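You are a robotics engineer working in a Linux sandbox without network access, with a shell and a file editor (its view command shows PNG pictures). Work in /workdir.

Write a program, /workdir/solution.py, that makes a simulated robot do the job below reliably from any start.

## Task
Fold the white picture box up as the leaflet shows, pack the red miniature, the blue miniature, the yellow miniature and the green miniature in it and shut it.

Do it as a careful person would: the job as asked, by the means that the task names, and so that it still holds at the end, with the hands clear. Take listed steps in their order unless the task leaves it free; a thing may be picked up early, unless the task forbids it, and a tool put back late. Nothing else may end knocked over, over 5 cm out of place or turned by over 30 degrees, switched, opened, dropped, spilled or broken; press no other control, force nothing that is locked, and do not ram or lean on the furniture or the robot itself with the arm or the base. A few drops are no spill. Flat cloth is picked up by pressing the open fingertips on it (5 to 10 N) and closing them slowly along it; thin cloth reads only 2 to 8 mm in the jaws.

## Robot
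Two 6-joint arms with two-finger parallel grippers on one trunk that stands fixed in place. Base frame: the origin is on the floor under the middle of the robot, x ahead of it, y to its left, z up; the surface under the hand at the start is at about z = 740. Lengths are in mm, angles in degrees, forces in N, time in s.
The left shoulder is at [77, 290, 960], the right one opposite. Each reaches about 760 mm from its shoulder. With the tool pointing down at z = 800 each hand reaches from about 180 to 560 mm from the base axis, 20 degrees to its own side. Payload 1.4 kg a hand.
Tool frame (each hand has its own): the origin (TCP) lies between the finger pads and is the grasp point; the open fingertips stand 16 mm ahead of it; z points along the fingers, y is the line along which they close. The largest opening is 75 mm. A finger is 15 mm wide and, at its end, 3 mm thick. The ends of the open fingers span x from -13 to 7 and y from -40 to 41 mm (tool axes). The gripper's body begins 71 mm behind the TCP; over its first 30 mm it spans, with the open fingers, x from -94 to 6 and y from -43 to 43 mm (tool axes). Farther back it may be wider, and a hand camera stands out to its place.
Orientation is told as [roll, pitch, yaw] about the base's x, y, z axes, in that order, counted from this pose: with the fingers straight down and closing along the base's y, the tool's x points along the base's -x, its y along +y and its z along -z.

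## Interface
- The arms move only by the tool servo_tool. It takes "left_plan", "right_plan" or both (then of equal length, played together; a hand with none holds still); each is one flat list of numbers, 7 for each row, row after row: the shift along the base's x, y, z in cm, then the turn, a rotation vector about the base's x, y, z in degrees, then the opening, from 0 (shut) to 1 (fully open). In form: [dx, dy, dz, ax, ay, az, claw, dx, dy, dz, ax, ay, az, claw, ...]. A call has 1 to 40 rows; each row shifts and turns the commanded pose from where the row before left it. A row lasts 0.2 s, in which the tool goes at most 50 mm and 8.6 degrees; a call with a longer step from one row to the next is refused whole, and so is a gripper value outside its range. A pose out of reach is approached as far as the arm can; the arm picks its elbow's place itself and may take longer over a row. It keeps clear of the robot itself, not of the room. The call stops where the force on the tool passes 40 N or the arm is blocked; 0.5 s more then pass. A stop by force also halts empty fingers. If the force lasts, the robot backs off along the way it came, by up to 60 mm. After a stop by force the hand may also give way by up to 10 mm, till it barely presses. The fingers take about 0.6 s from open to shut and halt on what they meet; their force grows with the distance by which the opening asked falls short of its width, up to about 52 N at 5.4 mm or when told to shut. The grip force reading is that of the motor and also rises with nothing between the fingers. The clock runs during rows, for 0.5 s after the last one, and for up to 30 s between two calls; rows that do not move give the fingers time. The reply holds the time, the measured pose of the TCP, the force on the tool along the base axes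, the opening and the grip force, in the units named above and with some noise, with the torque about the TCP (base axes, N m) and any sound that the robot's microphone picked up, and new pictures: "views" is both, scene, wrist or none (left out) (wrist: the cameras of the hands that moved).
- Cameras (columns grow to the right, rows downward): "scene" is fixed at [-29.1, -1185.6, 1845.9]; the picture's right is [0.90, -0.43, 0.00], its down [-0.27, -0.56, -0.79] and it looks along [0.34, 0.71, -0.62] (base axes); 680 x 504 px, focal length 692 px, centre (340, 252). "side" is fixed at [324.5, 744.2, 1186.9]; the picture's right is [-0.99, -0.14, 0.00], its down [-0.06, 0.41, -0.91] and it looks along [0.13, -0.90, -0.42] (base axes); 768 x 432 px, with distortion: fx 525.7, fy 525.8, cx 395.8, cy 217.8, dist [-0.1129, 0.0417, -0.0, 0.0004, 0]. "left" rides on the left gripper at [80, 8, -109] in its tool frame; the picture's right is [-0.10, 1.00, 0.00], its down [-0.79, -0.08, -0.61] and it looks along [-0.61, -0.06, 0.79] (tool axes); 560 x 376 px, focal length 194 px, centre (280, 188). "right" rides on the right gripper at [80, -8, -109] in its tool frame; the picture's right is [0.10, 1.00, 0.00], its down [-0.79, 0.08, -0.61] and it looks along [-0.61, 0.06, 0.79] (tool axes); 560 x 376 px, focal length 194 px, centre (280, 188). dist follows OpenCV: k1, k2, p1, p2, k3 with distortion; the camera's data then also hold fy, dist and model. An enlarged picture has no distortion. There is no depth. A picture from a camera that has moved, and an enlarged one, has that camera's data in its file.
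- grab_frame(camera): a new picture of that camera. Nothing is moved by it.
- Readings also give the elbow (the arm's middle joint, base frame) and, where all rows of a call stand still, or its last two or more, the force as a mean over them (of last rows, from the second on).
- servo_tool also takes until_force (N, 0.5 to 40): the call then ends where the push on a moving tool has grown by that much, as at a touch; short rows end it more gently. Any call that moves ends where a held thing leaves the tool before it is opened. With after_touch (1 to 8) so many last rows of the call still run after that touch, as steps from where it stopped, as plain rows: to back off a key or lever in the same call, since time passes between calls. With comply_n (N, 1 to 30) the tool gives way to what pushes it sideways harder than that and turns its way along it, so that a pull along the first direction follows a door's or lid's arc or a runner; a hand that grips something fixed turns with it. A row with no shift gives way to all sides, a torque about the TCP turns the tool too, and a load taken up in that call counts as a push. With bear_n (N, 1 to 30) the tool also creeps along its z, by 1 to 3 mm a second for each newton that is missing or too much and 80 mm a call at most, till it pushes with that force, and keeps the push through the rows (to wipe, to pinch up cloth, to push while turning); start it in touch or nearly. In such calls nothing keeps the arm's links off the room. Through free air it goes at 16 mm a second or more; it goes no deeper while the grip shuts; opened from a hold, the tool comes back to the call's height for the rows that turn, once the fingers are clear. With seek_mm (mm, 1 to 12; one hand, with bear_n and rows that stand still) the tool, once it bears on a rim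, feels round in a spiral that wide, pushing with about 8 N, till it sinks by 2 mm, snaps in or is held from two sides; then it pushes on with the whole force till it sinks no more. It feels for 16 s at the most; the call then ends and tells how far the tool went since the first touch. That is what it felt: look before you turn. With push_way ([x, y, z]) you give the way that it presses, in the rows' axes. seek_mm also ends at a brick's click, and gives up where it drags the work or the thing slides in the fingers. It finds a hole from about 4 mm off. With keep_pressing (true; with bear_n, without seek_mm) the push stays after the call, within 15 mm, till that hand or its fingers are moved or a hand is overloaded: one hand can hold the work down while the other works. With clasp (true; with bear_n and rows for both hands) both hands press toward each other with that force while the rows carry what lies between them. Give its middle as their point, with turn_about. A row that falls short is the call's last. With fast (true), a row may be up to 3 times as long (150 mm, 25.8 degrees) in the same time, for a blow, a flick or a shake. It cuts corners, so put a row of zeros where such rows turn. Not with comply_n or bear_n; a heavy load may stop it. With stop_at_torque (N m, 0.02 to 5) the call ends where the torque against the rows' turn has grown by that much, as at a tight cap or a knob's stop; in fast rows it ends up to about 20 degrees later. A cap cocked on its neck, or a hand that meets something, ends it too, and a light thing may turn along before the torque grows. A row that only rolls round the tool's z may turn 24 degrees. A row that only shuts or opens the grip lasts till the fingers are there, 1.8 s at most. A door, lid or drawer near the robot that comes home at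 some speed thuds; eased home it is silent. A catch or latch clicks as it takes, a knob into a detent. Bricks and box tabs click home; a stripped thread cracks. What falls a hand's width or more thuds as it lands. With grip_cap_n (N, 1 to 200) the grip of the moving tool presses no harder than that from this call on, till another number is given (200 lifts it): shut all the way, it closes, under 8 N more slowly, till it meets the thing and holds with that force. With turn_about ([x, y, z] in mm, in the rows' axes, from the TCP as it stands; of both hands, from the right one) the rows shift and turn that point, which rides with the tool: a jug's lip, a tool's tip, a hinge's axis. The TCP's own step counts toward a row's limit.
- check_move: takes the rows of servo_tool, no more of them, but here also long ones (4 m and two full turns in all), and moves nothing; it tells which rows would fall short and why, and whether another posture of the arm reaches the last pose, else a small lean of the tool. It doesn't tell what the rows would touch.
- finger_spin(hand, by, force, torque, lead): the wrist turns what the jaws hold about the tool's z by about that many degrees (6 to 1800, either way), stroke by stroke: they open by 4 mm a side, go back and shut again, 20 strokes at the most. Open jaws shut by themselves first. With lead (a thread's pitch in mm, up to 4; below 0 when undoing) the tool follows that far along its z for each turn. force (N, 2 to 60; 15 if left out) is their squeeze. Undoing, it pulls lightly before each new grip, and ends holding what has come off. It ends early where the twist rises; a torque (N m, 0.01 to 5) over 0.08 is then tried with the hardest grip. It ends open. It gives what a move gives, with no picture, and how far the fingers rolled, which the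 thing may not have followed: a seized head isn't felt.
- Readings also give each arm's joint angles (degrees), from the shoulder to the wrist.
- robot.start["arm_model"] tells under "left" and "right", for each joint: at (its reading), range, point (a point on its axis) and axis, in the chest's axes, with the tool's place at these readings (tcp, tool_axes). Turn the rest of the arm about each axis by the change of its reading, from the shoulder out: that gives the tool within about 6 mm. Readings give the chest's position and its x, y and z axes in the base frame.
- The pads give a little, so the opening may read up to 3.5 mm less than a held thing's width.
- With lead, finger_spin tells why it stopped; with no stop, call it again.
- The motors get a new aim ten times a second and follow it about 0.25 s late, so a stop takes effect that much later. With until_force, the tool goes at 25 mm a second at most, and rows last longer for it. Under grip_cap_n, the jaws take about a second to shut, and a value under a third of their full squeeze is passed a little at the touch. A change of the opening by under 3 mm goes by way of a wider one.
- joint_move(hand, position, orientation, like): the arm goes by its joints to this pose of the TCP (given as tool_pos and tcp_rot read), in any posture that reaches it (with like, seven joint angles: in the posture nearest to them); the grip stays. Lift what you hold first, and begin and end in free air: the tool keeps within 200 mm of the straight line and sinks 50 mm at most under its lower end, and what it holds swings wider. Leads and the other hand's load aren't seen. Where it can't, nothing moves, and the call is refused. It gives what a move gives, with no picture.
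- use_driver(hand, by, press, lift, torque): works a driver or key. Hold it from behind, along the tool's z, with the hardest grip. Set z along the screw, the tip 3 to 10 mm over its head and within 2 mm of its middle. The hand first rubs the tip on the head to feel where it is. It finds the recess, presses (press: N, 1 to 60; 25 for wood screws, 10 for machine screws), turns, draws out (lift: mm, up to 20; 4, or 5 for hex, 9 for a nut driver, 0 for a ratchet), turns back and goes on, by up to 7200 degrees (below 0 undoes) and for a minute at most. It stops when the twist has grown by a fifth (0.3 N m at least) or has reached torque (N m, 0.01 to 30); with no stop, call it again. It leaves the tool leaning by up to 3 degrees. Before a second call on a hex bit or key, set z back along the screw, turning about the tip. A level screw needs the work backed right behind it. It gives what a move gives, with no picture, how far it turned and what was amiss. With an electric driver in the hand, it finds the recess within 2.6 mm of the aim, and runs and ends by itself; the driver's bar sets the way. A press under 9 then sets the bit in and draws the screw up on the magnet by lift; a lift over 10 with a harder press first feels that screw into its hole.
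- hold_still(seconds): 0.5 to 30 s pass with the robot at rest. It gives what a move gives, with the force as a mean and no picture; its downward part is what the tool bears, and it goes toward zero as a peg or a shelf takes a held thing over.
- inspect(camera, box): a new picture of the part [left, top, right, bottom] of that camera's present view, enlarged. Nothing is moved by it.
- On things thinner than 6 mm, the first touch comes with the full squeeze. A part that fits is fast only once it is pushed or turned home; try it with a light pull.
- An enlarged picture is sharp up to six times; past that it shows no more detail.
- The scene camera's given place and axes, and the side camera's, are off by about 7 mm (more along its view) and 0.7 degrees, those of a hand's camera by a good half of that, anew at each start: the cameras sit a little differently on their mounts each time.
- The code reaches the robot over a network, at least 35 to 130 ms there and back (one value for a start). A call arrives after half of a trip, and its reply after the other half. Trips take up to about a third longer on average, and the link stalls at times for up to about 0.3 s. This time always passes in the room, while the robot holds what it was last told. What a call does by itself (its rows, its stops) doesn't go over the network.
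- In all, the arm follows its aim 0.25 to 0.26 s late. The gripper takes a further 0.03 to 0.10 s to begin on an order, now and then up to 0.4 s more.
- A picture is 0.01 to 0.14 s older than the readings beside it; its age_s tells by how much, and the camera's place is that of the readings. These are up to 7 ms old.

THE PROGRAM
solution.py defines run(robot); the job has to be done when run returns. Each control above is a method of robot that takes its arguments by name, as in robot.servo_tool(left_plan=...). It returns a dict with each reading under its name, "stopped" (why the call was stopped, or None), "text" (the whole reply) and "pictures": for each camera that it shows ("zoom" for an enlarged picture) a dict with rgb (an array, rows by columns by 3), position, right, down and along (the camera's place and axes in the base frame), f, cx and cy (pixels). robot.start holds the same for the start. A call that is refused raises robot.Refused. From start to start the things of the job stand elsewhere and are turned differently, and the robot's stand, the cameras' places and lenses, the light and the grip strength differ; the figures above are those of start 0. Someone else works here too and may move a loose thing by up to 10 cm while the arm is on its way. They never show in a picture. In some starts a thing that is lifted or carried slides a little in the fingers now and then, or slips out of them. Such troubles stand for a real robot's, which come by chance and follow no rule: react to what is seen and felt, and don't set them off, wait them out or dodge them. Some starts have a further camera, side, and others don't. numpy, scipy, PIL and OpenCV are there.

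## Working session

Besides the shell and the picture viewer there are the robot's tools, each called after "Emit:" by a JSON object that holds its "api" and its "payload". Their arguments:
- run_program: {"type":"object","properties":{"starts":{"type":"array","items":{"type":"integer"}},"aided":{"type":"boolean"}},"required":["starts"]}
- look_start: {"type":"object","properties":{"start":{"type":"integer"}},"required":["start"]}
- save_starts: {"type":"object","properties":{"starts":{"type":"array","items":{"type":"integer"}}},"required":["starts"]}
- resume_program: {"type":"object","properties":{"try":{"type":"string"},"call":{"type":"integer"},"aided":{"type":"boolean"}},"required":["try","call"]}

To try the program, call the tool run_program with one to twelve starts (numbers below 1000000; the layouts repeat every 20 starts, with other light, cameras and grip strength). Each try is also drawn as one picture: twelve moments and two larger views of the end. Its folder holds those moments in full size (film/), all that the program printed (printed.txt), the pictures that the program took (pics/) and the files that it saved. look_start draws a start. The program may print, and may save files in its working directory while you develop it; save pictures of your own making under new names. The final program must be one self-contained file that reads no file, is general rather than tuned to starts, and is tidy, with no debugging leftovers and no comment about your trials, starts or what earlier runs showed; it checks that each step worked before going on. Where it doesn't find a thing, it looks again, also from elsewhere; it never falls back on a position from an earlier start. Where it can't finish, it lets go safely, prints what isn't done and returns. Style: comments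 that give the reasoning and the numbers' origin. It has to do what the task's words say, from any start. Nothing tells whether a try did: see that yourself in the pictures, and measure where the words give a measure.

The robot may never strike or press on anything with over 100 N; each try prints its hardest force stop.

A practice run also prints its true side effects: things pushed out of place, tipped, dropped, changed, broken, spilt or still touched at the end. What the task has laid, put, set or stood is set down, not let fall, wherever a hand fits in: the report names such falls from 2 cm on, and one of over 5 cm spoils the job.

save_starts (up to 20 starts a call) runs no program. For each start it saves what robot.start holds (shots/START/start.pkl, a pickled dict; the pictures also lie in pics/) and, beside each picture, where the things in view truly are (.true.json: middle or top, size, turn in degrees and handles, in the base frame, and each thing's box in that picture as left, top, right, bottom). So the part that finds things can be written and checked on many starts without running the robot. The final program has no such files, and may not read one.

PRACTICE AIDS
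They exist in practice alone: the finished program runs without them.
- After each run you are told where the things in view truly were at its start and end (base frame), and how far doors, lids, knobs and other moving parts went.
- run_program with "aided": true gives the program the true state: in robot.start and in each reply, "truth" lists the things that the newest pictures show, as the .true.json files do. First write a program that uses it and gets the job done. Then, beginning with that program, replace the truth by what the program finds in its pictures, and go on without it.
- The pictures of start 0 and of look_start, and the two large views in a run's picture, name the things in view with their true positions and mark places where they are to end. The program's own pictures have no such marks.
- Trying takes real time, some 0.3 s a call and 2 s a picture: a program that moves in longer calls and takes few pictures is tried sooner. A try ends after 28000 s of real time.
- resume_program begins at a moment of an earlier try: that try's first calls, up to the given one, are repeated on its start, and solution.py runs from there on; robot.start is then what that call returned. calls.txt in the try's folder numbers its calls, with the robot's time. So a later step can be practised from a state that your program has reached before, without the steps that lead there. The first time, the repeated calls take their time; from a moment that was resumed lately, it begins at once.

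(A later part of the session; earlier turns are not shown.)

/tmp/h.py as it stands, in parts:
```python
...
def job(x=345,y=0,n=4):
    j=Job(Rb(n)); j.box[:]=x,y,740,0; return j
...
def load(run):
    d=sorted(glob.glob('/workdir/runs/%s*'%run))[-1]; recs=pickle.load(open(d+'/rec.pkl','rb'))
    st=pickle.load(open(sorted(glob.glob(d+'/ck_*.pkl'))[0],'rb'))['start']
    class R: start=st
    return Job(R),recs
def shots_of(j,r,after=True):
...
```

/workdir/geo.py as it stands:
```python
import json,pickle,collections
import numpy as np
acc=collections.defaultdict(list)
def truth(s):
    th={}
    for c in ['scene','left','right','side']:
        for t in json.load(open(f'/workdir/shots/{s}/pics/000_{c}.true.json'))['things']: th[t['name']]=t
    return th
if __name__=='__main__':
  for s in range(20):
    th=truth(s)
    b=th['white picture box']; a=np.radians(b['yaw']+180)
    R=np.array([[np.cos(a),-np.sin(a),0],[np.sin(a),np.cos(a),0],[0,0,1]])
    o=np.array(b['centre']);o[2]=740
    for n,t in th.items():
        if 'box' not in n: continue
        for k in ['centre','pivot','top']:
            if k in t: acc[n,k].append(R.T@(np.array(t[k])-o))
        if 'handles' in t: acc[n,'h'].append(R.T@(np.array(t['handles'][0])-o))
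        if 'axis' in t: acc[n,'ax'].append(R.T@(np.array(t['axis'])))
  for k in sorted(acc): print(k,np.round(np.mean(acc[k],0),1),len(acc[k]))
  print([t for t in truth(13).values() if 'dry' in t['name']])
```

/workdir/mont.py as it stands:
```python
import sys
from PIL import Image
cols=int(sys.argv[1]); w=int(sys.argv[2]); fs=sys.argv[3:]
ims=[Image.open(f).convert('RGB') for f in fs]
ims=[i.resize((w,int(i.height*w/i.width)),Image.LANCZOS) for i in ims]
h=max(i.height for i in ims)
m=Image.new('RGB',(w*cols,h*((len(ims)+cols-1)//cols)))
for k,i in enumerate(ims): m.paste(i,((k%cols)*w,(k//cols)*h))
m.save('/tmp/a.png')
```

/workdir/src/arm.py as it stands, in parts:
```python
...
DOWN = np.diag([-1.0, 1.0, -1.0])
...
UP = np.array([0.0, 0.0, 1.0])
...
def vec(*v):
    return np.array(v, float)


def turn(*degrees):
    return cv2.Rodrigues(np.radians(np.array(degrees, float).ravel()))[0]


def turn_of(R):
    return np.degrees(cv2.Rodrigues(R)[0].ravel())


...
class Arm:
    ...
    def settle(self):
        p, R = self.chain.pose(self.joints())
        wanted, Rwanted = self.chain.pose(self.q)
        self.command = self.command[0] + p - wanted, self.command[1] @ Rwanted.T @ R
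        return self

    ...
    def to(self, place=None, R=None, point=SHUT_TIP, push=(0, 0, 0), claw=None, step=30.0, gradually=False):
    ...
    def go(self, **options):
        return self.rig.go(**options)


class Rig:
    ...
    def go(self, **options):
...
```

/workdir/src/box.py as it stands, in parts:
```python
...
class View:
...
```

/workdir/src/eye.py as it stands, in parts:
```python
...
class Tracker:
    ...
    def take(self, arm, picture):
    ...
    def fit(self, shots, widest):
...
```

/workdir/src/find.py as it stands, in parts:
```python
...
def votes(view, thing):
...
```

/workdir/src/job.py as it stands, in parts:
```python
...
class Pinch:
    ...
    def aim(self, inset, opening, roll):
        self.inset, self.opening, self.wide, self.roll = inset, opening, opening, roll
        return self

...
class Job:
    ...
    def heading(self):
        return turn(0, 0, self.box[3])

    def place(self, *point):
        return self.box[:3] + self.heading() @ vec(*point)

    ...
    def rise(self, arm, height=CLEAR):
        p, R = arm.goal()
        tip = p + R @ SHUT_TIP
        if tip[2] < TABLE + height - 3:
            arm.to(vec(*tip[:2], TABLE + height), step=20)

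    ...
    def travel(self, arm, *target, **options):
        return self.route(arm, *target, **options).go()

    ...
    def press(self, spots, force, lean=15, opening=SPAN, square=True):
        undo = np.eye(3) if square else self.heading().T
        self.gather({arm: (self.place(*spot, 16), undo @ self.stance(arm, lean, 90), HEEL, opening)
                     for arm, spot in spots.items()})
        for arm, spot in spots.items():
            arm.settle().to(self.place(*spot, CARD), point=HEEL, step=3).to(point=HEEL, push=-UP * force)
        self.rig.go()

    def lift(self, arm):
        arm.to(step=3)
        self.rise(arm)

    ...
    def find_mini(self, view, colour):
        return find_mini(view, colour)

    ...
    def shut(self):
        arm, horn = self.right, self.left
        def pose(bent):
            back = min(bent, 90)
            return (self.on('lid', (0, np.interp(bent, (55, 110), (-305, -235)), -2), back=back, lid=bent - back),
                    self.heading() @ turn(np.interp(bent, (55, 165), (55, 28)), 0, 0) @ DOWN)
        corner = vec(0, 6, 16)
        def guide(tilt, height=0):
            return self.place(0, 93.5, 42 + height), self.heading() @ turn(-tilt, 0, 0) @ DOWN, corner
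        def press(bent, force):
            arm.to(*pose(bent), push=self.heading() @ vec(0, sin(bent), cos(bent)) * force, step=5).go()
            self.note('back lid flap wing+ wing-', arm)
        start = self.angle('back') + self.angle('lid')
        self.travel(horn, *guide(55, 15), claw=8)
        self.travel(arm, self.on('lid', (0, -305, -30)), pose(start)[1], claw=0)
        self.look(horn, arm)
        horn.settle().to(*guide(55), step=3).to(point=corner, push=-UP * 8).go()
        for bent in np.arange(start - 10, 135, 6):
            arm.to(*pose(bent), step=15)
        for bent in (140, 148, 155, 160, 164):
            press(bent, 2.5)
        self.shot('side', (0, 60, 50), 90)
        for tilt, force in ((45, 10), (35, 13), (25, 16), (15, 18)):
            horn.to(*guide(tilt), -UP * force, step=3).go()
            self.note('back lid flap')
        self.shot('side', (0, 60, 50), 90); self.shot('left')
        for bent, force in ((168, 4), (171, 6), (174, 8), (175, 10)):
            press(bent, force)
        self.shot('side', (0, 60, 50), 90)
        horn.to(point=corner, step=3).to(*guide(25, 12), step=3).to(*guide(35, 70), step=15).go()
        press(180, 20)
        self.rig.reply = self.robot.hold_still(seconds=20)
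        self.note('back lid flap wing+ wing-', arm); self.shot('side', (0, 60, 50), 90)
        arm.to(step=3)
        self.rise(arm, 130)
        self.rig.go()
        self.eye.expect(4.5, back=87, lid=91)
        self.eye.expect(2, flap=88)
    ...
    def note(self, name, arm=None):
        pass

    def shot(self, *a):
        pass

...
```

View /tmp/a.png

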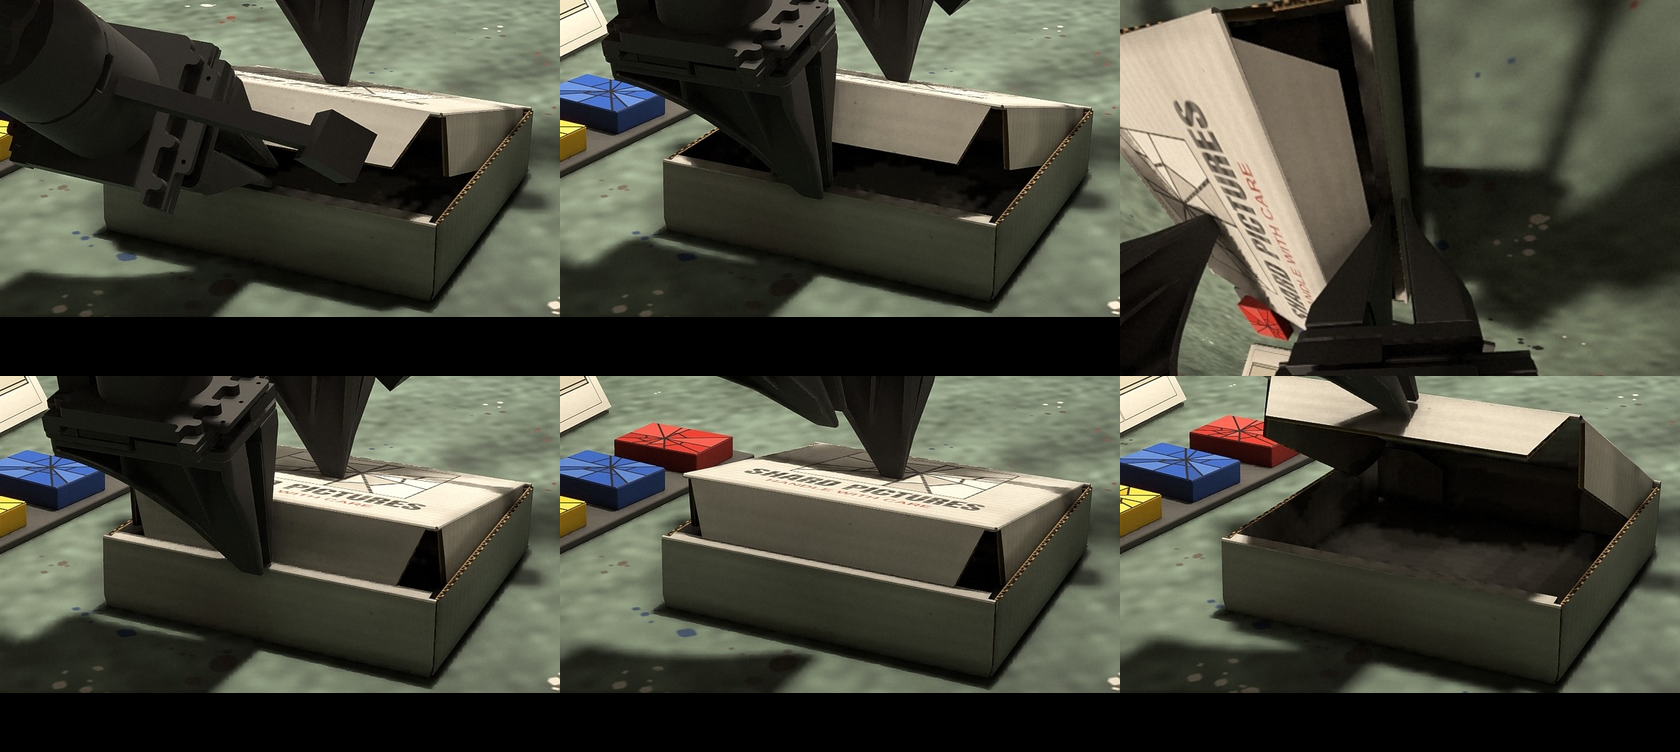

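```bash
cd /workdir
python3 - <<'E'
import re
s=open('/workdir/src/job.py').read()
s=s.replace("""        corner = vec(0, 6, 16)
        def guide(tilt, height=0):
            return self.place(0, 93.5, 42 + height), self.heading() @ turn(-tilt, 0, 0) @ DOWN, corner
""","""        corner = vec(0, -17, 7)
        def guide(tilt, height=0, drawn=0):
            R = self.heading() @ turn(-tilt, 0, 0) @ DOWN
            return self.place(0, 88.2, 42 + height) - R[:, 2] * drawn, R, corner
""")
s=s.replace("self.travel(horn, *guide(55, 15), claw=8)","self.travel(horn, *guide(52, 20), claw=34)")
s=s.replace("horn.settle().to(*guide(55), step=3).to(point=corner, push=-UP * 8).go()","horn.settle().to(*guide(52), step=3).to(point=corner, push=-UP * 3).go()\n        self.note(''); self.shot('left')")
s=s.replace("""((45, 10), (35, 13), (25, 16), (15, 18)):""","""((44, 3), (36, 2), (28, 1), (20, 0)):""")
s=s.replace("""((168, 4), (171, 6), (174, 8), (175, 10)):
            press(bent, force)""","""((167, 5), (170, 7), (172, 9), (174, 10)):
            press(bent, force); self.note('')""")
s=s.replace("horn.to(point=corner, step=3).to(*guide(25, 12), step=3).to(*guide(35, 70), step=15).go()","horn.to(*guide(24, 0, 30), step=4).to(*guide(35, 20, 70), step=15).go()\n        self.note('back lid flap top')")
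s=s.replace("""        arm.to(step=3)
        self.rise(arm, 130)""","""        arm.to(step=3)
        self.rise(arm, 150)""")
open('/workdir/src/job.py','w').write(s)
E
./mk 4 071 shut shut
```

```text
resume try 071_start4 call 515
dry ok
```

Emit:
{"api": "resume_program", "payload": {"try": "071_start4", "call": 515, "aided": true}}

```text
start 4: the program ran to its end; ended at 982 s after 55 calls; force stops 0; side effects: none; picture: runs/072_start4/film.png
truly, at the start (base frame, mm): white picture box middle [328.0, 4.0, 741.0], turned 170.0 degrees; red miniature middle [573.0, -113.0, 754.0], turned 85.0 degrees; white picture box inside top [327.0, 3.0, 743.0], turned 170.0 degrees; blue miniature middle [585.0, -31.0, 754.0], turned 80.0 degrees; yellow miniature middle [596.0, 50.0, 754.0], turned 83.0 degrees; green miniature middle [607.0, 131.0, 754.0], turned 79.0 degrees; white picture box back wall middle [308.0, -110.0, 741.0], turned to -0.0 degrees (shut 90.0, open 0.0); white picture box inner wall middle [355.0, 164.0, 741.0], turned to 0.0 degrees (shut 90.0, open 0.0); white picture box wall top middle [351.0, 142.0, 741.0], turned to 0.0 degrees (shut 90.0, open 0.0); white picture box front wall middle [347.0, 119.0, 741.0], turned to -0.0 degrees (shut 90.0, open 0.0); white picture box left back ear middle [417.0, -128.0, 741.0], turned to 0.0 degrees (shut 90.0, open 0.0); white picture box lid middle [289.0, -220.0, 741.0], turned to 0.0 degrees (shut 90.0, open 0.0); white picture box right back ear middle [199.0, -91.0, 741.0], turned to 0.0 degrees (shut 90.0, open 0.0); white picture box right front ear middle [238.0, 139.0, 741.0], turned to 0.0 degrees (shut 90.0, open 0.0); white picture box left front ear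 middle [457.0, 101.0, 741.0], turned to 0.0 degrees (shut 90.0, open 0.0); white picture box left lid wing middle [389.0, -239.0, 741.0], turned to 0.0 degrees (shut 90.0, open 0.0)
truly, at the end (base frame, mm): white picture box middle [366.0, 18.0, 741.0], turned 178.0 degrees; red miniature middle [573.0, -113.0, 754.0], turned 85.0 degrees; white picture box inside top [366.0, 16.0, 743.0], turned 178.0 degrees; blue miniature middle [585.0, -31.0, 754.0], turned 80.0 degrees; yellow miniature middle [596.0, 50.0, 754.0], turned 83.0 degrees; green miniature middle [607.0, 131.0, 754.0], turned 79.0 degrees; white picture box wall top middle [370.0, 111.0, 781.0], turned to 84.5 degrees (shut 90.0, open 0.0); white picture box front wall middle [370.0, 115.0, 761.0], turned to 89.2 degrees (shut 90.0, open 0.0); white picture box inner wall middle [369.0, 108.0, 762.0], turned to 94.4 degrees (shut 90.0, open 0.0); white picture box lid flap middle [369.0, 103.0, 759.0], turned to 84.5 degrees (shut 90.0, open 0.0); white picture box lid middle [365.0, 11.0, 777.0], turned to 95.0 degrees (shut 90.0, open 0.0); white picture box right front ear middle [302.0, 114.0, 761.0], turned to 89.5 degrees (shut 90.0, open 0.0); white picture box left lid wing middle [453.0, 9.0, 762.0], turned to 87.2 degrees (shut 90.0, open 0.0); white picture box right lid wing middle [278.0, 17.0, 762.0], turned to 87.2 degrees (shut 90.0, open 0.0); white picture box back wall middle [362.0, -80.0, 761.0], turned to 87.0 degrees (shut 90.0, open 0.0); white picture box left side middle [457.0, 14.0, 761.0], turned to 89.5 degrees (shut 90.0, open 0.0)
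truly, parts that move: white picture box back wall turns from 90 (shut) to 0 (open) degrees: -0 at the start, -0 to 90.7 on the way, 87 at the end; white picture box inner wall turns from 90 (shut) to 0 (open) degrees: 0 at the start, 0 to 95.3 on the way, 94.4 at the end; white picture box wall top turns from 90 (shut) to 0 (open) degrees: 0 at the start, 0 to 86 on the way, 84.5 at the end; white picture box front wall turns from 90 (shut) to 0 (open) degrees: -0 at the start, -0 to 89.8 on the way, 89.2 at the end; white picture box left back ear turns from 90 (shut) to 0 (open) degrees: 0 at the start, 0 to 90.2 on the way, 90.2 at the end; white picture box lid turns from 90 (shut) to 0 (open) degrees: 0 at the start, 0 to 95 on the way, 95 at the end; white picture box right back ear turns from 90 (shut) to 0 (open) degrees: 0 at the start, 0 to 90.7 on the way, 90.6 at the end; white picture box right front ear turns from 90 (shut) to 0 (open) degrees: 0 at the start, 0 to 89.5 on the way, 89.5 at the end
```

```bash
cd /workdir && ./lg 4; cd $(./last 4); python3 ../../mont.py 3 560 $(grep zoom log.txt | cut -d' ' -f1 | sed 's/$/.jpg/')
```

```text
== shut #515
v001 #519 lr 481/608 (364 22 -1) off (-2 12 1) top=84 front=89 inner=94 flap=65 lid=13 wing+=87 wing-=86 side-=89 side+=89 back=35 ERR flap-4
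     o34.1/34.0 g0 e (1 1 -3) push (0 0 -3) F (-1 -0 2)
v002 zoom left
    back=91 lid=49 flap=65 wing+=87 wing-=86 o0.0/0.0 g42 e (0 3 1) push (0 2 -2) F (-5 -4 2)
    back=91 lid=56 flap=65 wing+=87 wing-=86 o0.0/0.0 g42 e (0 3 1) push (0 1 -2) F (-4 -3 3)
    back=91 lid=64 flap=65 wing+=87 wing-=86 o0.0/0.0 g42 e (-1 2 -0) push (0 1 -2) F (-6 -3 2)
    back=91 lid=71 flap=65 wing+=87 wing-=86 o0.0/0.0 g42 e (0 2 -2) push (0 1 -2) F (-7 -3 3)
    back=91 lid=73 flap=65 wing+=87 wing-=86 o0.0/0.0 g42 e (-0 1 0) push (0 1 -2) F (-4 -3 2)
v003 zoom side
    back=90 lid=72 flap=71 o33.8/34.0 g1 e (1 3 -5) push (0 0 -3) F (3 1 -3)
    back=90 lid=72 flap=77 o33.8/34.0 g0 e (1 4 -5) push (0 0 -2) F (0 1 -2)
    back=90 lid=72 flap=86 o33.6/34.0 g0 e (1 4 -5) push (0 0 -1) F (2 2 -4)
    back=89 lid=72 flap=92 o33.8/34.0 g0 e (0 5 -4) push (0 0 0) F (-0 2 -3)
v004 zoom side
v005 zoom left
    back=88 lid=77 flap=92 wing+=87 wing-=86 o0.0/0.0 g43 e (-0 -1 2) push (0 1 -5) F (-2 -4 7)
     o33.6/34.0 g0 e (0 5 -4) push (0 0 0) F (-0 2 -3)
    back=88 lid=77 flap=92 wing+=87 wing-=86 o0.0/0.0 g42 e (-0 -2 7) push (0 1 -7) F (0 -4 10)
     o33.6/34.0 g0 e (0 5 -4) push (0 0 0) F (1 1 -4)
    back=86 lid=91 flap=101 wing+=87 wing-=87 o0.0/0.0 g42 e (1 -7 -10) push (0 1 -9) F (0 -0 7)
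     o33.8/34.0 g0 e (-0 5 -4) push (0 0 0) F (0 1 -4)
    back=86 lid=91 flap=101 wing+=87 wing-=87 o0.0/0.0 g43 e (1 -7 -8) push (0 1 -10) F (2 1 10)
     o33.8/34.0 g0 e (0 5 -4) push (0 0 0) F (-0 1 -4)
v006 zoom side
    back=87 lid=95 flap=101? top=84 o33.8/34.0 g0 e (-2 1 -1) push (0 0 0) F (-1 -1 -2)
    back=87 lid=95 flap=101? wing+=87 wing-=87 o0.0/0.0 g42 e (0 -9 -6) push (0 0 -20) F (1 -0 21)
    back=87 lid=95 flap=85 wing+=87 wing-=87 o0.0/0.0 g43 e (1 -9 -6) push (0 0 -20) F (0 -1 23)
v007 zoom side
v009 #567 rl 472/597 (366 29 -1) off (-0 11 1) flap=84 lid=95 ear-=90 back=87 ERR lid-12
  ASSIST
    back=87 lid=95 flap=84 wing+=87 wing-=87 o0.0/0.0 g42 e (-0 0 -0) push (0 0 0) F (0 -0 -2)
v010 zoom side
== end #570
```

View /tmp/a.png

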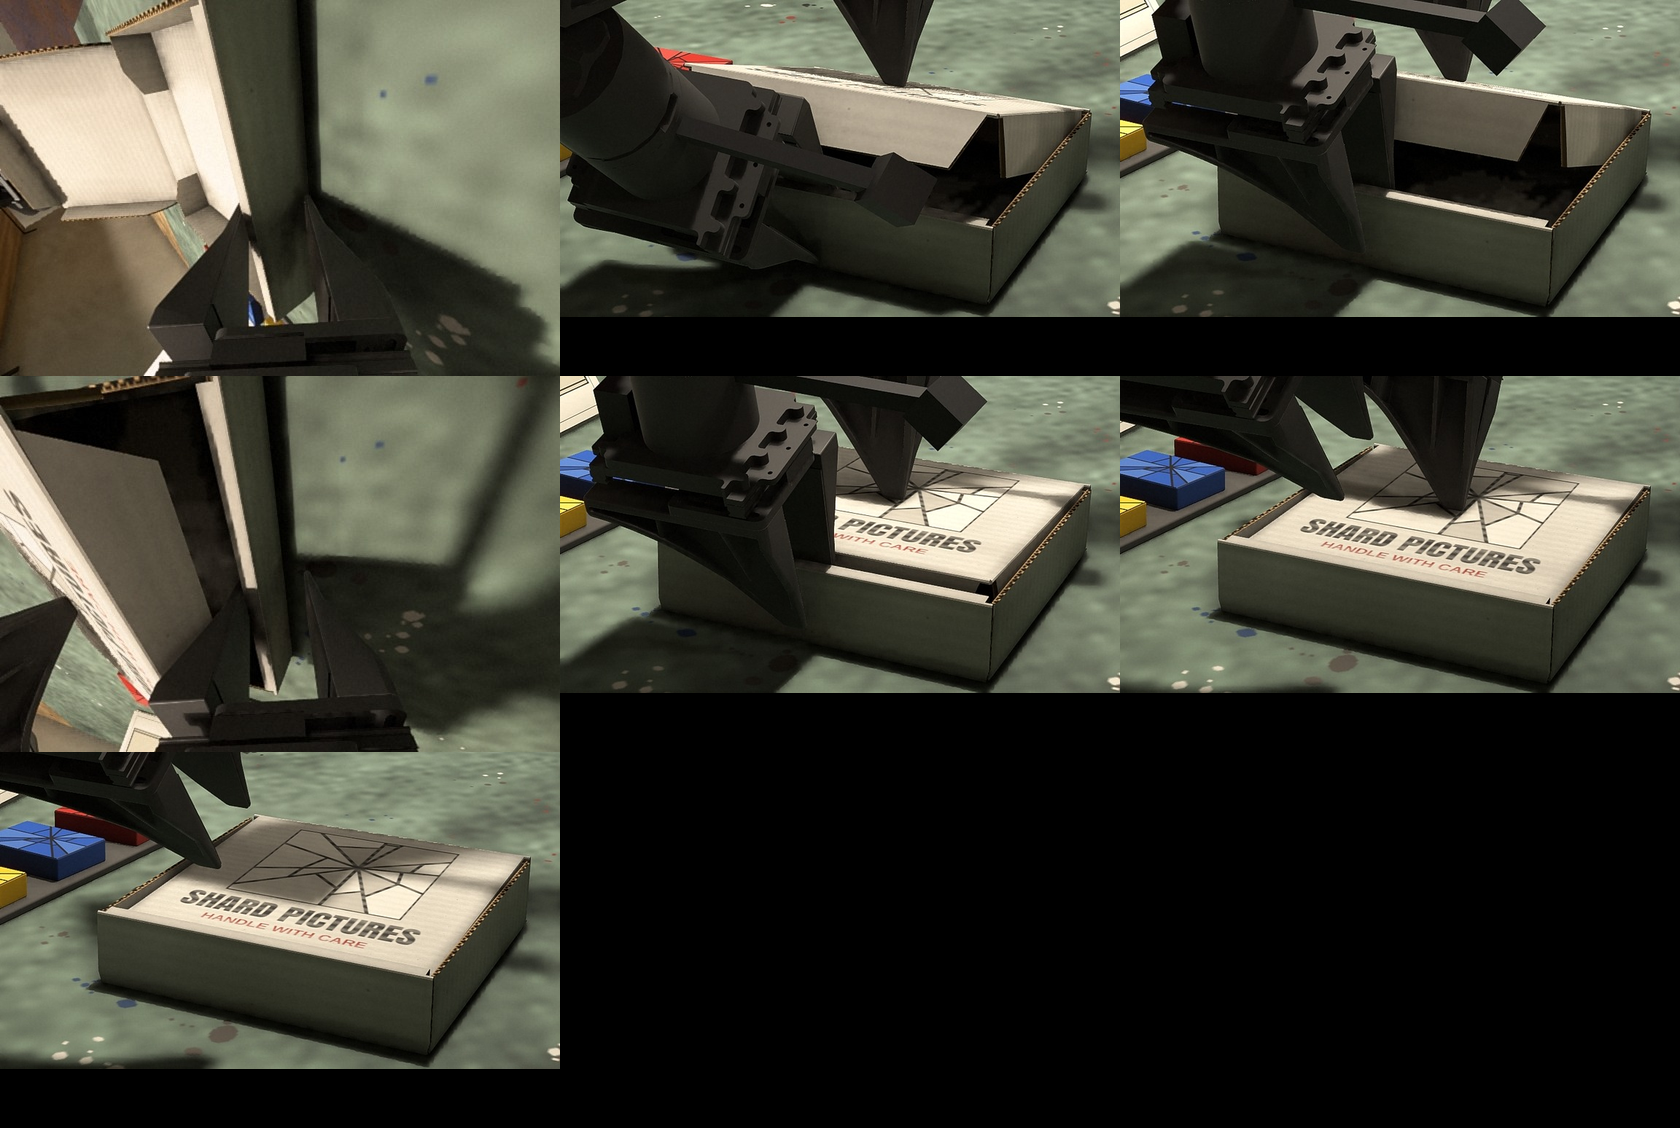

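```bash
cd /workdir
cp -r src src_072; cut -c1-170 runs/070_start4/log.txt | sed -n '/== pack/,$p'
```

```text
== pack #507
v014 #511 lr 451/575 (335 17 19) off (-1 5 2) wing+=87 
     red (1 12 0 -3)
     red None
     blue (5 12 0 -2)
     blue (5 15 0 3)
     yellow (-3 13 0 -1)
     yellow (-2 15 0 3)
     green (-2 13 0 3)
     green (1 15 0 11)
v015 #514 l 270/374 (333 19 19) off (-3 7 2)  ERR heel--4
v016 #518 l 313/403 (419 7 -0) off (-4 10 2) top=84 ERR inner-4
v017 #521 r 162/189 (418 6 -1) off (-5 9 1)  
     red (-0 14 0 1)
     o49.2/44.0 g38 e (1 1 -0) push (0 0 0) F (-8 -2 1)
     o49.2/44.0 g39 e (-5 -1 -8) push (0 0 0) F (2 -1 -0)
v018 #525 r 192/310 (422 6 -1) off (-1 9 1)  
     o49.2/44.0 g38 e (1 -2 2) push (0 0 -3) F (3 2 5)
v019 #528 r 233/317 (421 8 -1) off (-2 11 1)  
     in box (40 -38 3) 2 seen (42 -37 2)
v020 #531 r 147/167 (421 7 -1) off (-2 10 1)  
     blue (1 13 0 2)
     o49.0/44.0 g32 e (5 1 3) push (0 0 0) F (-1 0 2)
     o49.0/44.0 g32 e (-2 -1 -8) push (0 0 0) F (12 5 -1)
v021 #535 r 275/436 (422 7 -1) off (-1 10 1)  
     o49.0/44.0 g33 e (-0 1 4) push (0 0 -3) F (-0 -0 6)
v022 #538 r 301/459 (423 7 -1) off (0 10 1)  
     in box (-49 -35 3) 2 seen (-27 -35 2)
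v023 #541 l 65/138 (422 3 0) off (-1 6 2)  
     yellow (21 7 0 7)
CRASH Unreachable('no posture for [581.  62. 805.]')
  at pack self.stow(colour, slot)
  at stow arm.settle().to(*self.mini_grip(pose, tilt, 20), step=10).to(*self.mini_grip(pose, tilt), 
  at to self.add(start + (place - start) * s - Rs @ point, Rs, point, push0 + (push - push0) * s,
== end #541
```

```bash
cd /workdir && cat > /tmp/a1.py <<'E'
exec(open('/tmp/h.py').read())
j,recs=load('070')
for r in recs[-10:]:
    print(r['n'],r['box'],[(n,np.round(q)) for _,_,n,q,*_ in r['shots']])
r=recs[-1]
e=j.eye
np.set_printoptions(precision=2)
for k in (19,49):
    x=r['before'][0][k:k+30]; sd=np.sqrt(np.diag(r['before'][1]))[k:k+30]
    print(x.reshape(5,6)); print(sd.reshape(5,6))
for w,infl in ((7,0),(14,0),(14,1),(20,1)):
    sh=shots_of(j,r,False); v,a,q=sh[0]; c0=v.eye.copy(),v.R.copy()
    if infl:
        k=np.arange(18,24)+e.first[a]; e.P[k,k]+=1.0**2
    qq=e.fit(sh,w); e.aim(*sh[0])
    print(w,infl,qq,j.box,v.eye-c0[0],turn_of(v.R@c0[1].T),e.x[e.first[a]+18:e.first[a]+24])
    t=r['things']['yellow miniature']; print(find_mini(v,'yellow'),t['centre'])
E
python3 /tmp/a1.py; ls runs | wc -l; ls runs/*/rec.pkl
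```

```text
13 [336.  12. 741.  17.   0.] [('left', array([27., 20., 83., 58., 96., 24.])), ('right', array([24., 20., 85., 58., 97., 25.]))]
15 [336.  12. 741.  17.   0.] [('left', array([ 33.,  25., 113.,  40.,  87.,  51.]))]
16 [423.  -3. 741.  -2.   0.] [('left', array([27., 45., 74., 58., 87., 26.]))]
17 [423.  -3. 741.  -2.   0.] [('right', array([20., 65., 41., 61., 95., 30.]))]
18 [423.  -3. 741.  -2.   0.] [('right', array([34., 49., 72., 49., 97., 36.]))]
19 [423.  -3. 741.  -2.   0.] [('right', array([33., 48., 69., 52., 96., 35.]))]
20 [423.  -3. 741.  -2.   0.] [('right', array([ 30.,  73.,  26.,  60., 104.,  36.]))]
21 [423.  -3. 741.  -2.   0.] [('right', array([ 43.,  29., 107.,  26., 107.,  43.]))]
22 [423.  -3. 741.  -2.   0.] [('right', array([ 43.,  28., 105.,  28., 107.,  43.]))]
23 [423.  -3. 741.  -2.   0.] [('left', array([26., 68., 34., 54., 94., 16.]))]
[[-0.88  0.19  1.05  1.3   2.5   0.51]
 [ 0.01 -0.23  0.29 -0.05  0.37  0.17]
 [ 0.07  0.21  0.01  0.17 -0.14 -0.16]
 [ 0.   -0.03 -0.01  0.06  0.04 -0.  ]
 [ 0.22  4.45 -2.58  0.23  0.78  0.69]]
[[0.25 0.34 0.41 0.37 0.22 0.25]
 [0.19 0.24 0.15 0.27 0.2  0.12]
 [0.19 0.16 0.2  0.17 0.2  0.13]
 [0.12 0.2  0.25 0.25 0.24 0.2 ]
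 [0.32 0.44 0.46 0.09 0.09 0.22]]
[[ 2.14  0.07 -0.25 -1.03  1.88 -0.31]
 [-0.17 -0.02  0.   -0.12 -0.37 -0.04]
 [ 0.11 -0.15  0.09 -0.   -0.03  0.1 ]
 [ 0.01  0.11  0.13  0.    0.04 -0.  ]
 [-0.67 -2.7  -3.1  -0.07  0.3   0.02]]
[[0.2  0.26 0.34 0.35 0.18 0.26]
 [0.1  0.18 0.16 0.22 0.15 0.13]
 [0.14 0.13 0.15 0.14 0.18 0.15]
 [0.12 0.14 0.19 0.18 0.16 0.19]
 [0.33 0.44 0.47 0.09 0.1  0.22]]
7 0 (np.int64(65), 138) [422.22   2.72 740.44   0.2 ] [0.64 0.27 2.37] [-0.14 -0.25 -0.06] [-0.03 -0.17 -0.08  0.13 -0.01 -0.05]
[616.72  56.61 746.     0.  ] [596.0, 50.0, 754.0]
14 0 (np.int64(113), 140) [425.55   6.31 740.46  -0.38] [-3.52  2.02 -6.21] [ 0.86  1.46 -0.07] [ 0.02  0.28  0.37  0.31  0.14 -0.07]
[597.32  63.92 746.    -4.  ] [596.0, 50.0, 754.0]
14 1 (np.int64(96), 184) [426.7    5.13 740.4   -0.87] [-6.29 -5.59  3.39] [-0.97  1.22 -1.59] [ 0.82 -0.5   0.42  0.75 -1.52 -0.2 ]
[603.06  46.02 746.    -4.  ] [596.0, 50.0, 754.0]
20 1 (np.int64(96), 184) [426.7    5.13 740.4   -0.87] [-6.29 -5.59  3.39] [-0.97  1.22 -1.59] [ 0.82 -0.5   0.42  0.75 -1.52 -0.2 ]
[603.06  46.02 746.    -4.  ] [596.0, 50.0, 754.0]
81
runs/017_start5/rec.pkl
runs/018_start5/rec.pkl
runs/019_start5/rec.pkl
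runs/022_start5/rec.pkl
runs/023_start5/rec.pkl
runs/024_start5/rec.pkl
runs/025_start5/rec.pkl
runs/026_start5/rec.pkl
runs/027_start5/rec.pkl
runs/028_start5/rec.pkl
runs/029_start5/rec.pkl
runs/031_start5/rec.pkl
runs/032_start5/rec.pkl
runs/033_start11/rec.pkl
runs/033_start4/rec.pkl
runs/034_start5/rec.pkl
runs/035_start5/rec.pkl
runs/037_start4/rec.pkl
runs/038_start4/rec.pkl
runs/039_start4/rec.pkl
runs/040_start4/rec.pkl
runs/041_start4/rec.pkl
runs/042_start12/rec.pkl
runs/042_start4/rec.pkl
runs/042_start9/rec.pkl
runs/043_start4/rec.pkl
runs/044_start4/rec.pkl
runs/045_start4/rec.pkl
runs/046_start4/rec.pkl
runs/047_start4/rec.pkl
runs/048_start4/rec.pkl
runs/049_start4/rec.pkl
runs/050_start4/rec.pkl
runs/051_start4/rec.pkl
runs/052_start4/rec.pkl
runs/053_start4/rec.pkl
runs/054_start4/rec.pkl
runs/055_start4/rec.pkl
runs/056_start4/rec.pkl
runs/057_start4/rec.pkl
runs/058_start4/rec.pkl
runs/059_start4/rec.pkl
runs/060_start4/rec.pkl
runs/061_start4/rec.pkl
runs/062_start4/rec.pkl
runs/063_start4/rec.pkl
runs/064_start4/rec.pkl
runs/065_start4/rec.pkl
runs/066_start4/rec.pkl
runs/067_start4/rec.pkl
runs/068_start4/rec.pkl
runs/069_start4/rec.pkl
runs/070_start4/rec.pkl
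runs/071_start4/rec.pkl
runs/072_start4/rec.pkl
```

```bash
cd /workdir && cat /tmp/c2.py | head -30; python3 - <<'E'
import pickle
for n in range(20):
    s=pickle.load(open('/workdir/shots/%d/start.pkl'%n,'rb'))
    print(n,[(k[:2],p['rgb'].shape[:2],round(p['f']),'D'*('dist' in p)) for k,p in s['pictures'].items()])
E
grep -h -A3 -E "fold_wings|fold_flap" runs/069_start4/log.txt runs/070_start4/log.txt | cut -c1-150 | head -5; grep -h "wing.=.* o[0-9]" runs/069_start4/log.txt runs/070_start4/log.txt | cut -c1-120 | head; cat dry.py
```

```text
exec(open('/tmp/h.py').read())
sys.path.insert(0,'/workdir'); import geo,time
for n in range(20):
    j=job(n=n); st=j.robot.start; T=geo.truth(n); t0=time.time()
    V=[View(st['pictures']['scene'])]+[j.eye.take(a,st['pictures'][a.name])[0] for a in(j.left,j.right)]
    b=[v for k,v in T.items() if k.strip()=='white picture box'][0]; tb=vec(*b['centre'][:2],(b['yaw']+360)%360-180)
    e=find_box(V,np.zeros(15),vec(370,50,0),(150,240,48))-tb; s=''
    for c in COLOURS:
        m=[v for k,v in T.items() if k.startswith(c+' mini') and 'goal' not in k][0]; s+=' |'
        for v in V:
            p=find_mini(v,c); s+=' -' if p is None else ' %.0f,%.0f'%(np.linalg.norm(p[:2]-m['centre'][:2]),(p[3]-m['yaw'])%180-90)
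    print(n,e.round(),s,'%.1fs'%(time.time()-t0))
0 [('sc', (504, 680), 692, ''), ('ri', (376, 560), 194, ''), ('le', (376, 560), 194, ''), ('si', (432, 768), 526, 'D')]
1 [('sc', (504, 680), 692, ''), ('ri', (376, 560), 194, ''), ('le', (376, 560), 194, ''), ('si', (432, 768), 504, 'D')]
2 [('sc', (504, 680), 553, ''), ('ri', (376, 560), 194, ''), ('le', (376, 560), 194, ''), ('si', (432, 768), 542, 'D')]
3 [('sc', (504, 680), 567, ''), ('ri', (376, 560), 194, ''), ('le', (376, 560), 194, ''), ('si', (432, 768), 542, 'D')]
4 [('sc', (504, 680), 508, ''), ('ri', (376, 560), 194, ''), ('le', (376, 560), 194, ''), ('si', (432, 768), 542, 'D')]
5 [('sc', (504, 680), 692, ''), ('ri', (376, 560), 194, ''), ('le', (376, 560), 194, ''), ('si', (432, 768), 542, 'D')]
6 [('sc', (504, 680), 560, ''), ('ri', (376, 560), 194, ''), ('le', (376, 560), 194, ''), ('si', (432, 768), 468, 'D')]
7 [('sc', (504, 680), 495, ''), ('ri', (376, 560), 194, ''), ('le', (376, 560), 194, ''), ('si', (432, 768), 542, 'D')]
8 [('sc', (504, 680), 647, ''), ('ri', (376, 560), 194, ''), ('le', (376, 560), 194, ''), ('si', (432, 768), 513, 'D')]
9 [('sc', (504, 680), 692, ''), ('ri', (376, 560), 194, ''), ('le', (376, 560), 194, ''), ('si', (432, 768), 542, 'D')]
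10 [('sc', (504, 680), 589, ''), ('ri', (376, 560), 194, ''), ('le', (376, 560), 194, ''), ('si', (432, 768), 542, 'D')]
11 [('sc', (504, 680), 692, ''), ('ri', (376, 560), 194, ''), ('le', (376, 560), 194, ''), ('si', (432, 768), 542, 'D')]
12 [('sc', (504, 680), 546, ''), ('ri', (376, 560), 194, ''), ('le', (376, 560), 194, ''), ('si', (432, 768), 542, 'D')]
13 [('sc', (504, 680), 692, ''), ('ri', (376, 560), 194, ''), ('le', (376, 560), 194, ''), ('si', (432, 768), 542, 'D')]
14 [('sc', (504, 680), 568, ''), ('ri', (376, 560), 194, ''), ('le', (376, 560), 194, ''), ('si', (432, 768), 542, 'D')]
15 [('sc', (504, 680), 692, ''), ('ri', (376, 560), 194, ''), ('le', (376, 560), 194, ''), ('si', (432, 768), 542, 'D')]
16 [('sc', (504, 680), 692, ''), ('ri', (376, 560), 194, ''), ('le', (376, 560), 194, ''), ('si', (432, 768), 458, 'D')]
17 [('sc', (504, 680), 692, ''), ('ri', (376, 560), 194, ''), ('le', (376, 560), 194, ''), ('si', (432, 768), 500, 'D')]
18 [('sc', (504, 680), 692, ''), ('ri', (376, 560), 194, ''), ('le', (376, 560), 194, ''), ('si', (432, 768), 542, 'D')]
19 [('sc', (504, 680), 625, ''), ('ri', (376, 560), 194, ''), ('le', (376, 560), 194, ''), ('si', (432, 768), 542, 'D')]
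== fold_wings #446
v003 #449 lr 175/384 (341 77 -25) off (-5 15 -0)  
v004 #451 r 143/319 (342 76 -25) off (-4 14 -0) lid=14 
    back=42? lid=14 flap=1 wing+=-2 o2.2/0.0 g55 e (-1 0 -2) push (0 0 0) F (1 -1 3)
--
    back=42? lid=14 flap=1 wing+=-2 o2.2/0.0 g55 e (-1 0 -2) push (0 0 0) F (1 -1 3)
    back=42? lid=-7 flap=-10 wing+=143 o2.4/0.0 g55 e (9 -8 -2) push (0 0 0) F (9 -1 1)
    back=42? lid=-0 flap=-1 wing-=1 o50.2/0.0 g0 e (-9 -19 16) push (0 0 0) F (-1 -1 3)
    back=42? lid=-0 flap=-1 wing-=1 o0.0/0.0 g40 e (-33 -11 25) push (0 0 0) F (-1 0 -2)
    back=43? lid=15 flap=1 wing-=0 o1.9/0.0 g55 e (-0 0 -2) push (0 0 0) F (-1 -0 1)
    back=43? lid=12 flap=-12 wing-=148 o2.2/0.0 g55 e (-0 1 -0) push (0 0 0) F (2 1 -0)
    back=42? lid=13 flap=-1 wing+=-1 o2.2/0.0 g56 e (0 1 3) push (0 0 0) F (-0 -2 1)
    back=42? lid=12 flap=-14 wing+=148 o2.2/0.0 g55 e (-1 -6 1) push (0 0 0) F (4 1 0)
"""offline reach check: python3 dry.py START  (a robot that just follows its rows)"""
import pickle,sys,runpy,os,io,contextlib,numpy as np
from scipy.spatial.transform import Rotation as Rot
st=pickle.load(open(f'/workdir/shots/{sys.argv[1]}/start.pkl','rb'))
import geo; st["truth"]=list(geo.truth(int(sys.argv[1])).values())
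os.makedirs('/tmp/dry',exist_ok=True); os.chdir('/tmp/dry')
m=runpy.run_path('/workdir/solution.py')
D=np.diag([-1.,1,-1])
class Fake:
    class Refused(Exception): pass
    def __init__(s):
        s.start=st; s.r=dict(st); s.r['pictures']=dict(st['pictures'],zoom=st['pictures']['scene']); s.r['text']=''
        s.ch={h:m['Chain'](st['arm_model'][h],np.array([0,0,960.])) for h in('left','right')}
    def servo_tool(s,**k):
        r=dict(s.r)
        for h in('left','right'):
            if h+'_plan' not in k: continue
            p=np.array(r[h+'_tool_pos']);R=Rot.from_euler('xyz',r[h+'_tcp_rot'],degrees=True).as_matrix()@D
            q=np.array(r[h+'_joint angles'])[[0,1,3,4,5,6]]
            for row in np.reshape(k[h+'_plan'],(-1,7)):
                p=p+row[:3]*10; R=m['turn'](row[3:6])@R; q=s.ch[h].solve(p,R,q)
            r[h+'_tool_pos']=p.tolist(); r[h+'_tcp_rot']=Rot.from_matrix(R@D).as_euler('xyz',degrees=True).tolist(); r[h+'_joint angles']=np.insert(q,2,0).tolist(); r[h+'_opening']=row[6]*75+3*(row[6]<.55); r[h+'_grasp_force']=15*(row[6]<.55)
        s.r=r; return r
    def __getattr__(s,n): return lambda **k:s.r
with contextlib.redirect_stdout(io.StringIO()): m['run'](Fake())
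print('dry ok')
```

Emit:
{"api": "save_starts", "payload": {"starts": [120,121,122,123,124,125,126,127,128,129,130,131,132,133,134,135,136,137,138,139]}}

```text
shots/120: start.pkl, pics/000_scene.true.json, pics/000_right.true.json, pics/000_left.true.json, pics/000_side.true.json
shots/121: start.pkl, pics/000_scene.true.json, pics/000_right.true.json, pics/000_left.true.json, pics/000_side.true.json
shots/122: start.pkl, pics/000_scene.true.json, pics/000_right.true.json, pics/000_left.true.json, pics/000_side.true.json
shots/123: start.pkl, pics/000_scene.true.json, pics/000_right.true.json, pics/000_left.true.json, pics/000_side.true.json
shots/124: start.pkl, pics/000_scene.true.json, pics/000_right.true.json, pics/000_left.true.json, pics/000_side.true.json
shots/125: start.pkl, pics/000_scene.true.json, pics/000_right.true.json, pics/000_left.true.json, pics/000_side.true.json
shots/126: start.pkl, pics/000_scene.true.json, pics/000_right.true.json, pics/000_left.true.json, pics/000_side.true.json
shots/127: start.pkl, pics/000_scene.true.json, pics/000_right.true.json, pics/000_left.true.json, pics/000_side.true.json
shots/128: start.pkl, pics/000_scene.true.json, pics/000_right.true.json, pics/000_left.true.json, pics/000_side.true.json
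shots/129: start.pkl, pics/000_scene.true.json, pics/000_right.true.json, pics/000_left.true.json, pics/000_side.true.json
shots/130: start.pkl, pics/000_scene.true.json, pics/000_right.true.json, pics/000_left.true.json, pics/000_side.true.json
shots/131: start.pkl, pics/000_scene.true.json, pics/000_right.true.json, pics/000_left.true.json, pics/000_side.true.json
shots/132: start.pkl, pics/000_scene.true.json, pics/000_right.true.json, pics/000_left.true.json, pics/000_side.true.json
shots/133: start.pkl, pics/000_scene.true.json, pics/000_right.true.json, pics/000_left.true.json, pics/000_side.true.json
shots/134: start.pkl, pics/000_scene.true.json, pics/000_right.true.json, pics/000_left.true.json, pics/000_side.true.json
shots/135: start.pkl, pics/000_scene.true.json, pics/000_right.true.json, pics/000_left.true.json, pics/000_side.true.json
shots/136: start.pkl, pics/000_scene.true.json, pics/000_right.true.json, pics/000_left.true.json, pics/000_side.true.json
shots/137: start.pkl, pics/000_scene.true.json, pics/000_right.true.json, pics/000_left.true.json, pics/000_side.true.json
shots/138: start.pkl, pics/000_scene.true.json, pics/000_right.true.json, pics/000_left.true.json, pics/000_side.true.json
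shots/139: start.pkl, pics/000_scene.true.json, pics/000_right.true.json, pics/000_left.true.json, pics/000_side.true.json
```

```bash
cd /workdir && python3 - <<'E'
import pickle
for n in range(120,140):
    s=pickle.load(open('/workdir/shots/%d/start.pkl'%n,'rb'))
    print(n,' '.join('%s%d%s'%(k[:2],round(p['f']),'D'*('dist' in p)) for k,p in s['pictures'].items()),[round(v) for v in s['pictures']['scene']['position']],[round(v) for v in s['chest position']],end=' ;')
E
sed -i 's/for n in range(20)/for n in range(120,140)/' /tmp/c2.py; python3 /tmp/c2.py
```

```text
120 sc629 ri194 le194 si542D [285, 593, 1435] [0, 0, 960] ;121 sc692 ri194 le194 si530D [382, -690, 1604] [0, 0, 960] ;122 sc521 ri194 le194 si542D [176, -597, 1447] [0, 0, 960] ;123 sc557 ri194 le194 si542D [116, -690, 1430] [0, 0, 960] ;124 sc495 ri194 le194 si542D [235, -608, 1544] [0, 0, 960] ;125 sc574 ri194 le194 si504D [199, -741, 1319] [0, 0, 960] ;126 sc503 ri194 le194 si542D [181, -703, 1409] [0, 0, 960] ;127 sc500 ri194 le194 si542D [89, -674, 1507] [0, 0, 960] ;128 sc692 ri194 le194 si532D [619, 429, 1547] [0, 0, 960] ;129 sc692 ri194 le194 si535D [158, -1005, 1627] [0, 0, 960] ;130 sc692 ri194 le194 si542D [560, -675, 1500] [0, 0, 960] ;131 sc610 ri194 le194 si542D [679, -712, 1474] [0, 0, 960] ;132 sc620 ri194 le194 si542D [437, -765, 1400] [0, 0, 960] ;133 sc649 ri194 le194 si542D [15, 692, 1419] [0, 0, 960] ;134 sc617 ri194 le194 si542D [226, -782, 1517] [0, 0, 960] ;135 sc611 ri194 le194 si542D [749, 705, 1365] [0, 0, 960] ;136 sc692 ri194 le194 si520D [182, 858, 1559] [0, 0, 960] ;137 sc584 ri194 le194 si542D [316, 572, 1459] [0, 0, 960] ;138 sc623 ri194 le194 si474D [624, -606, 1563] [0, 0, 960] ;139 sc609 ri194 le194 si542D [152, -719, 1438] [0, 0, 960] ;120 [ 6.  9. -1.]  | 12,-3 - 13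,4 | 15,1 - 17,-3 | 12,0 38,-4 - | 11,2 29,-3 - 1.5s
121 [-12.   3.  -6.]  | 14,-4 19,-4 - | 15,-3 25,-90 80,-11 | 15,-2 - 71,-16 | 15,-5 28,-2 64,-20 1.5s
122 [-3.  0.  2.]  | 15,3 10,1 - | 15,-2 14,-2 - | 14,-1 20,-1 - | 13,6 - 112,-1 1.4s
123 [-9. -3.  2.]  | 5,0 34,-12 33,2 | 5,-3 22,-19 39,-2 | 5,0 19,2 - | 4,-6 - - 1.4s
124 [ -33. -100.   16.]  | 4,-1 - 18,0 | 4,-6 - 15,6 | 3,1 21,5 - | 4,-5 18,7 - 1.4s
125 [ 2. -3.  1.]  | 22,2 16,4 - | 20,-1 - - | 17,2 - 9,-3 | 17,2 41,4 11,-2 1.4s
126 [-53. -99.   4.]  | 13,-2 22,-2 4,2 | 13,-9 20,-2 - | 11,-1 - - | 11,0 - 13,4 1.3s
127 [-14.  17.  -2.]  | 22,-1 - 18,1 | 23,-6 44,2 19,-14 | 26,-1 39,5 - | 28,-13 50,-87 - 1.4s
128 [-44. -16.  -2.]  | 17,1 20,1 - | 20,2 23,-2 - | 20,2 - 10,1 | 25,2 - 12,-1 1.4s
129 [-0.  6.  1.]  | - 21,-3 27,2 | 12,-12 23,-2 24,0 | 9,-1 - - | 7,-3 29,4 21,-1 1.4s
130 [ 0. -7.  1.]  | 6,-2 3,6 - | 5,-3 3,8 35,-3 | 6,-2 - 34,-5 | 7,-3 - 41,8 1.4s
131 [ 9.  2. -4.]  | 15,3 49,3 27,3 | 12,4 60,-3 22,-14 | 11,0 - 17,-3 | 8,2 - 19,-17 1.4s
132 [-2.  9.  2.]  | 15,3 11,1 - | 18,0 2,1 - | 15,0 - 23,-2 | 15,2 - 20,1 1.3s
133 [16.  8.  0.]  | 10,-1 - 36,-8 | - - 26,-12 | 17,-46 10,6 25,-6 | - 8,22 - 1.3s
134 [ 1. -6. -0.]  | 5,-3 10,2 37,-2 | - 17,4 - | 7,0 - 22,-2 | 6,-2 - - 1.4s
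135 [10.  6.  0.]  | 11,-2 26,-4 54,-1 | 9,-2 - 44,-3 | 11,-2 - 37,-5 | 12,-6 21,-1 - 1.4s
136 [-150.  -30.    4.]  | 3,0 32,6 - | 6,-9 - - | 8,3 - - | - - 31,-5 1.4s
137 [ 12. -13.   8.]  | 10,1 8,4 80,3 | 13,2 17,1 74,-8 | 15,0 - 66,-4 | 19,-3 - - 1.4s
138 [ -10. -218.  -44.]  | 7,-1 55,-3 - | 7,0 - 11,2 | 9,-1 - 21,1 | 10,2 37,0 22,5 1.4s
139 [-4. -2.  1.]  | 7,2 21,1 - | 11,-3 21,0 - | 9,0 - 15,1 | 7,1 - 16,9 1.4s
```

```bash
cd /workdir && cat > /tmp/c3.py <<'E'
exec(open('/tmp/h.py').read())
rows=[]
for n in (124,126,136,138):
    j=job(n=n); st=j.robot.start
    V=[View(st['pictures']['scene'])]+[j.eye.take(a,st['pictures'][a.name])[0] for a in(j.left,j.right)]
    r=[]
    for v in V:
        r+=[cv2.resize(v.rgb,(300,210),interpolation=cv2.INTER_AREA),cv2.cvtColor(cv2.resize(((votes(v,'card')+1)*127).astype(np.uint8),(300,210)),cv2.COLOR_GRAY2RGB)]
    rows.append(np.hstack(r))
cv2.imwrite('/tmp/a.png',np.vstack(rows)[...,::-1])
E
python3 /tmp/c3.py
```

```text
(no output)
```

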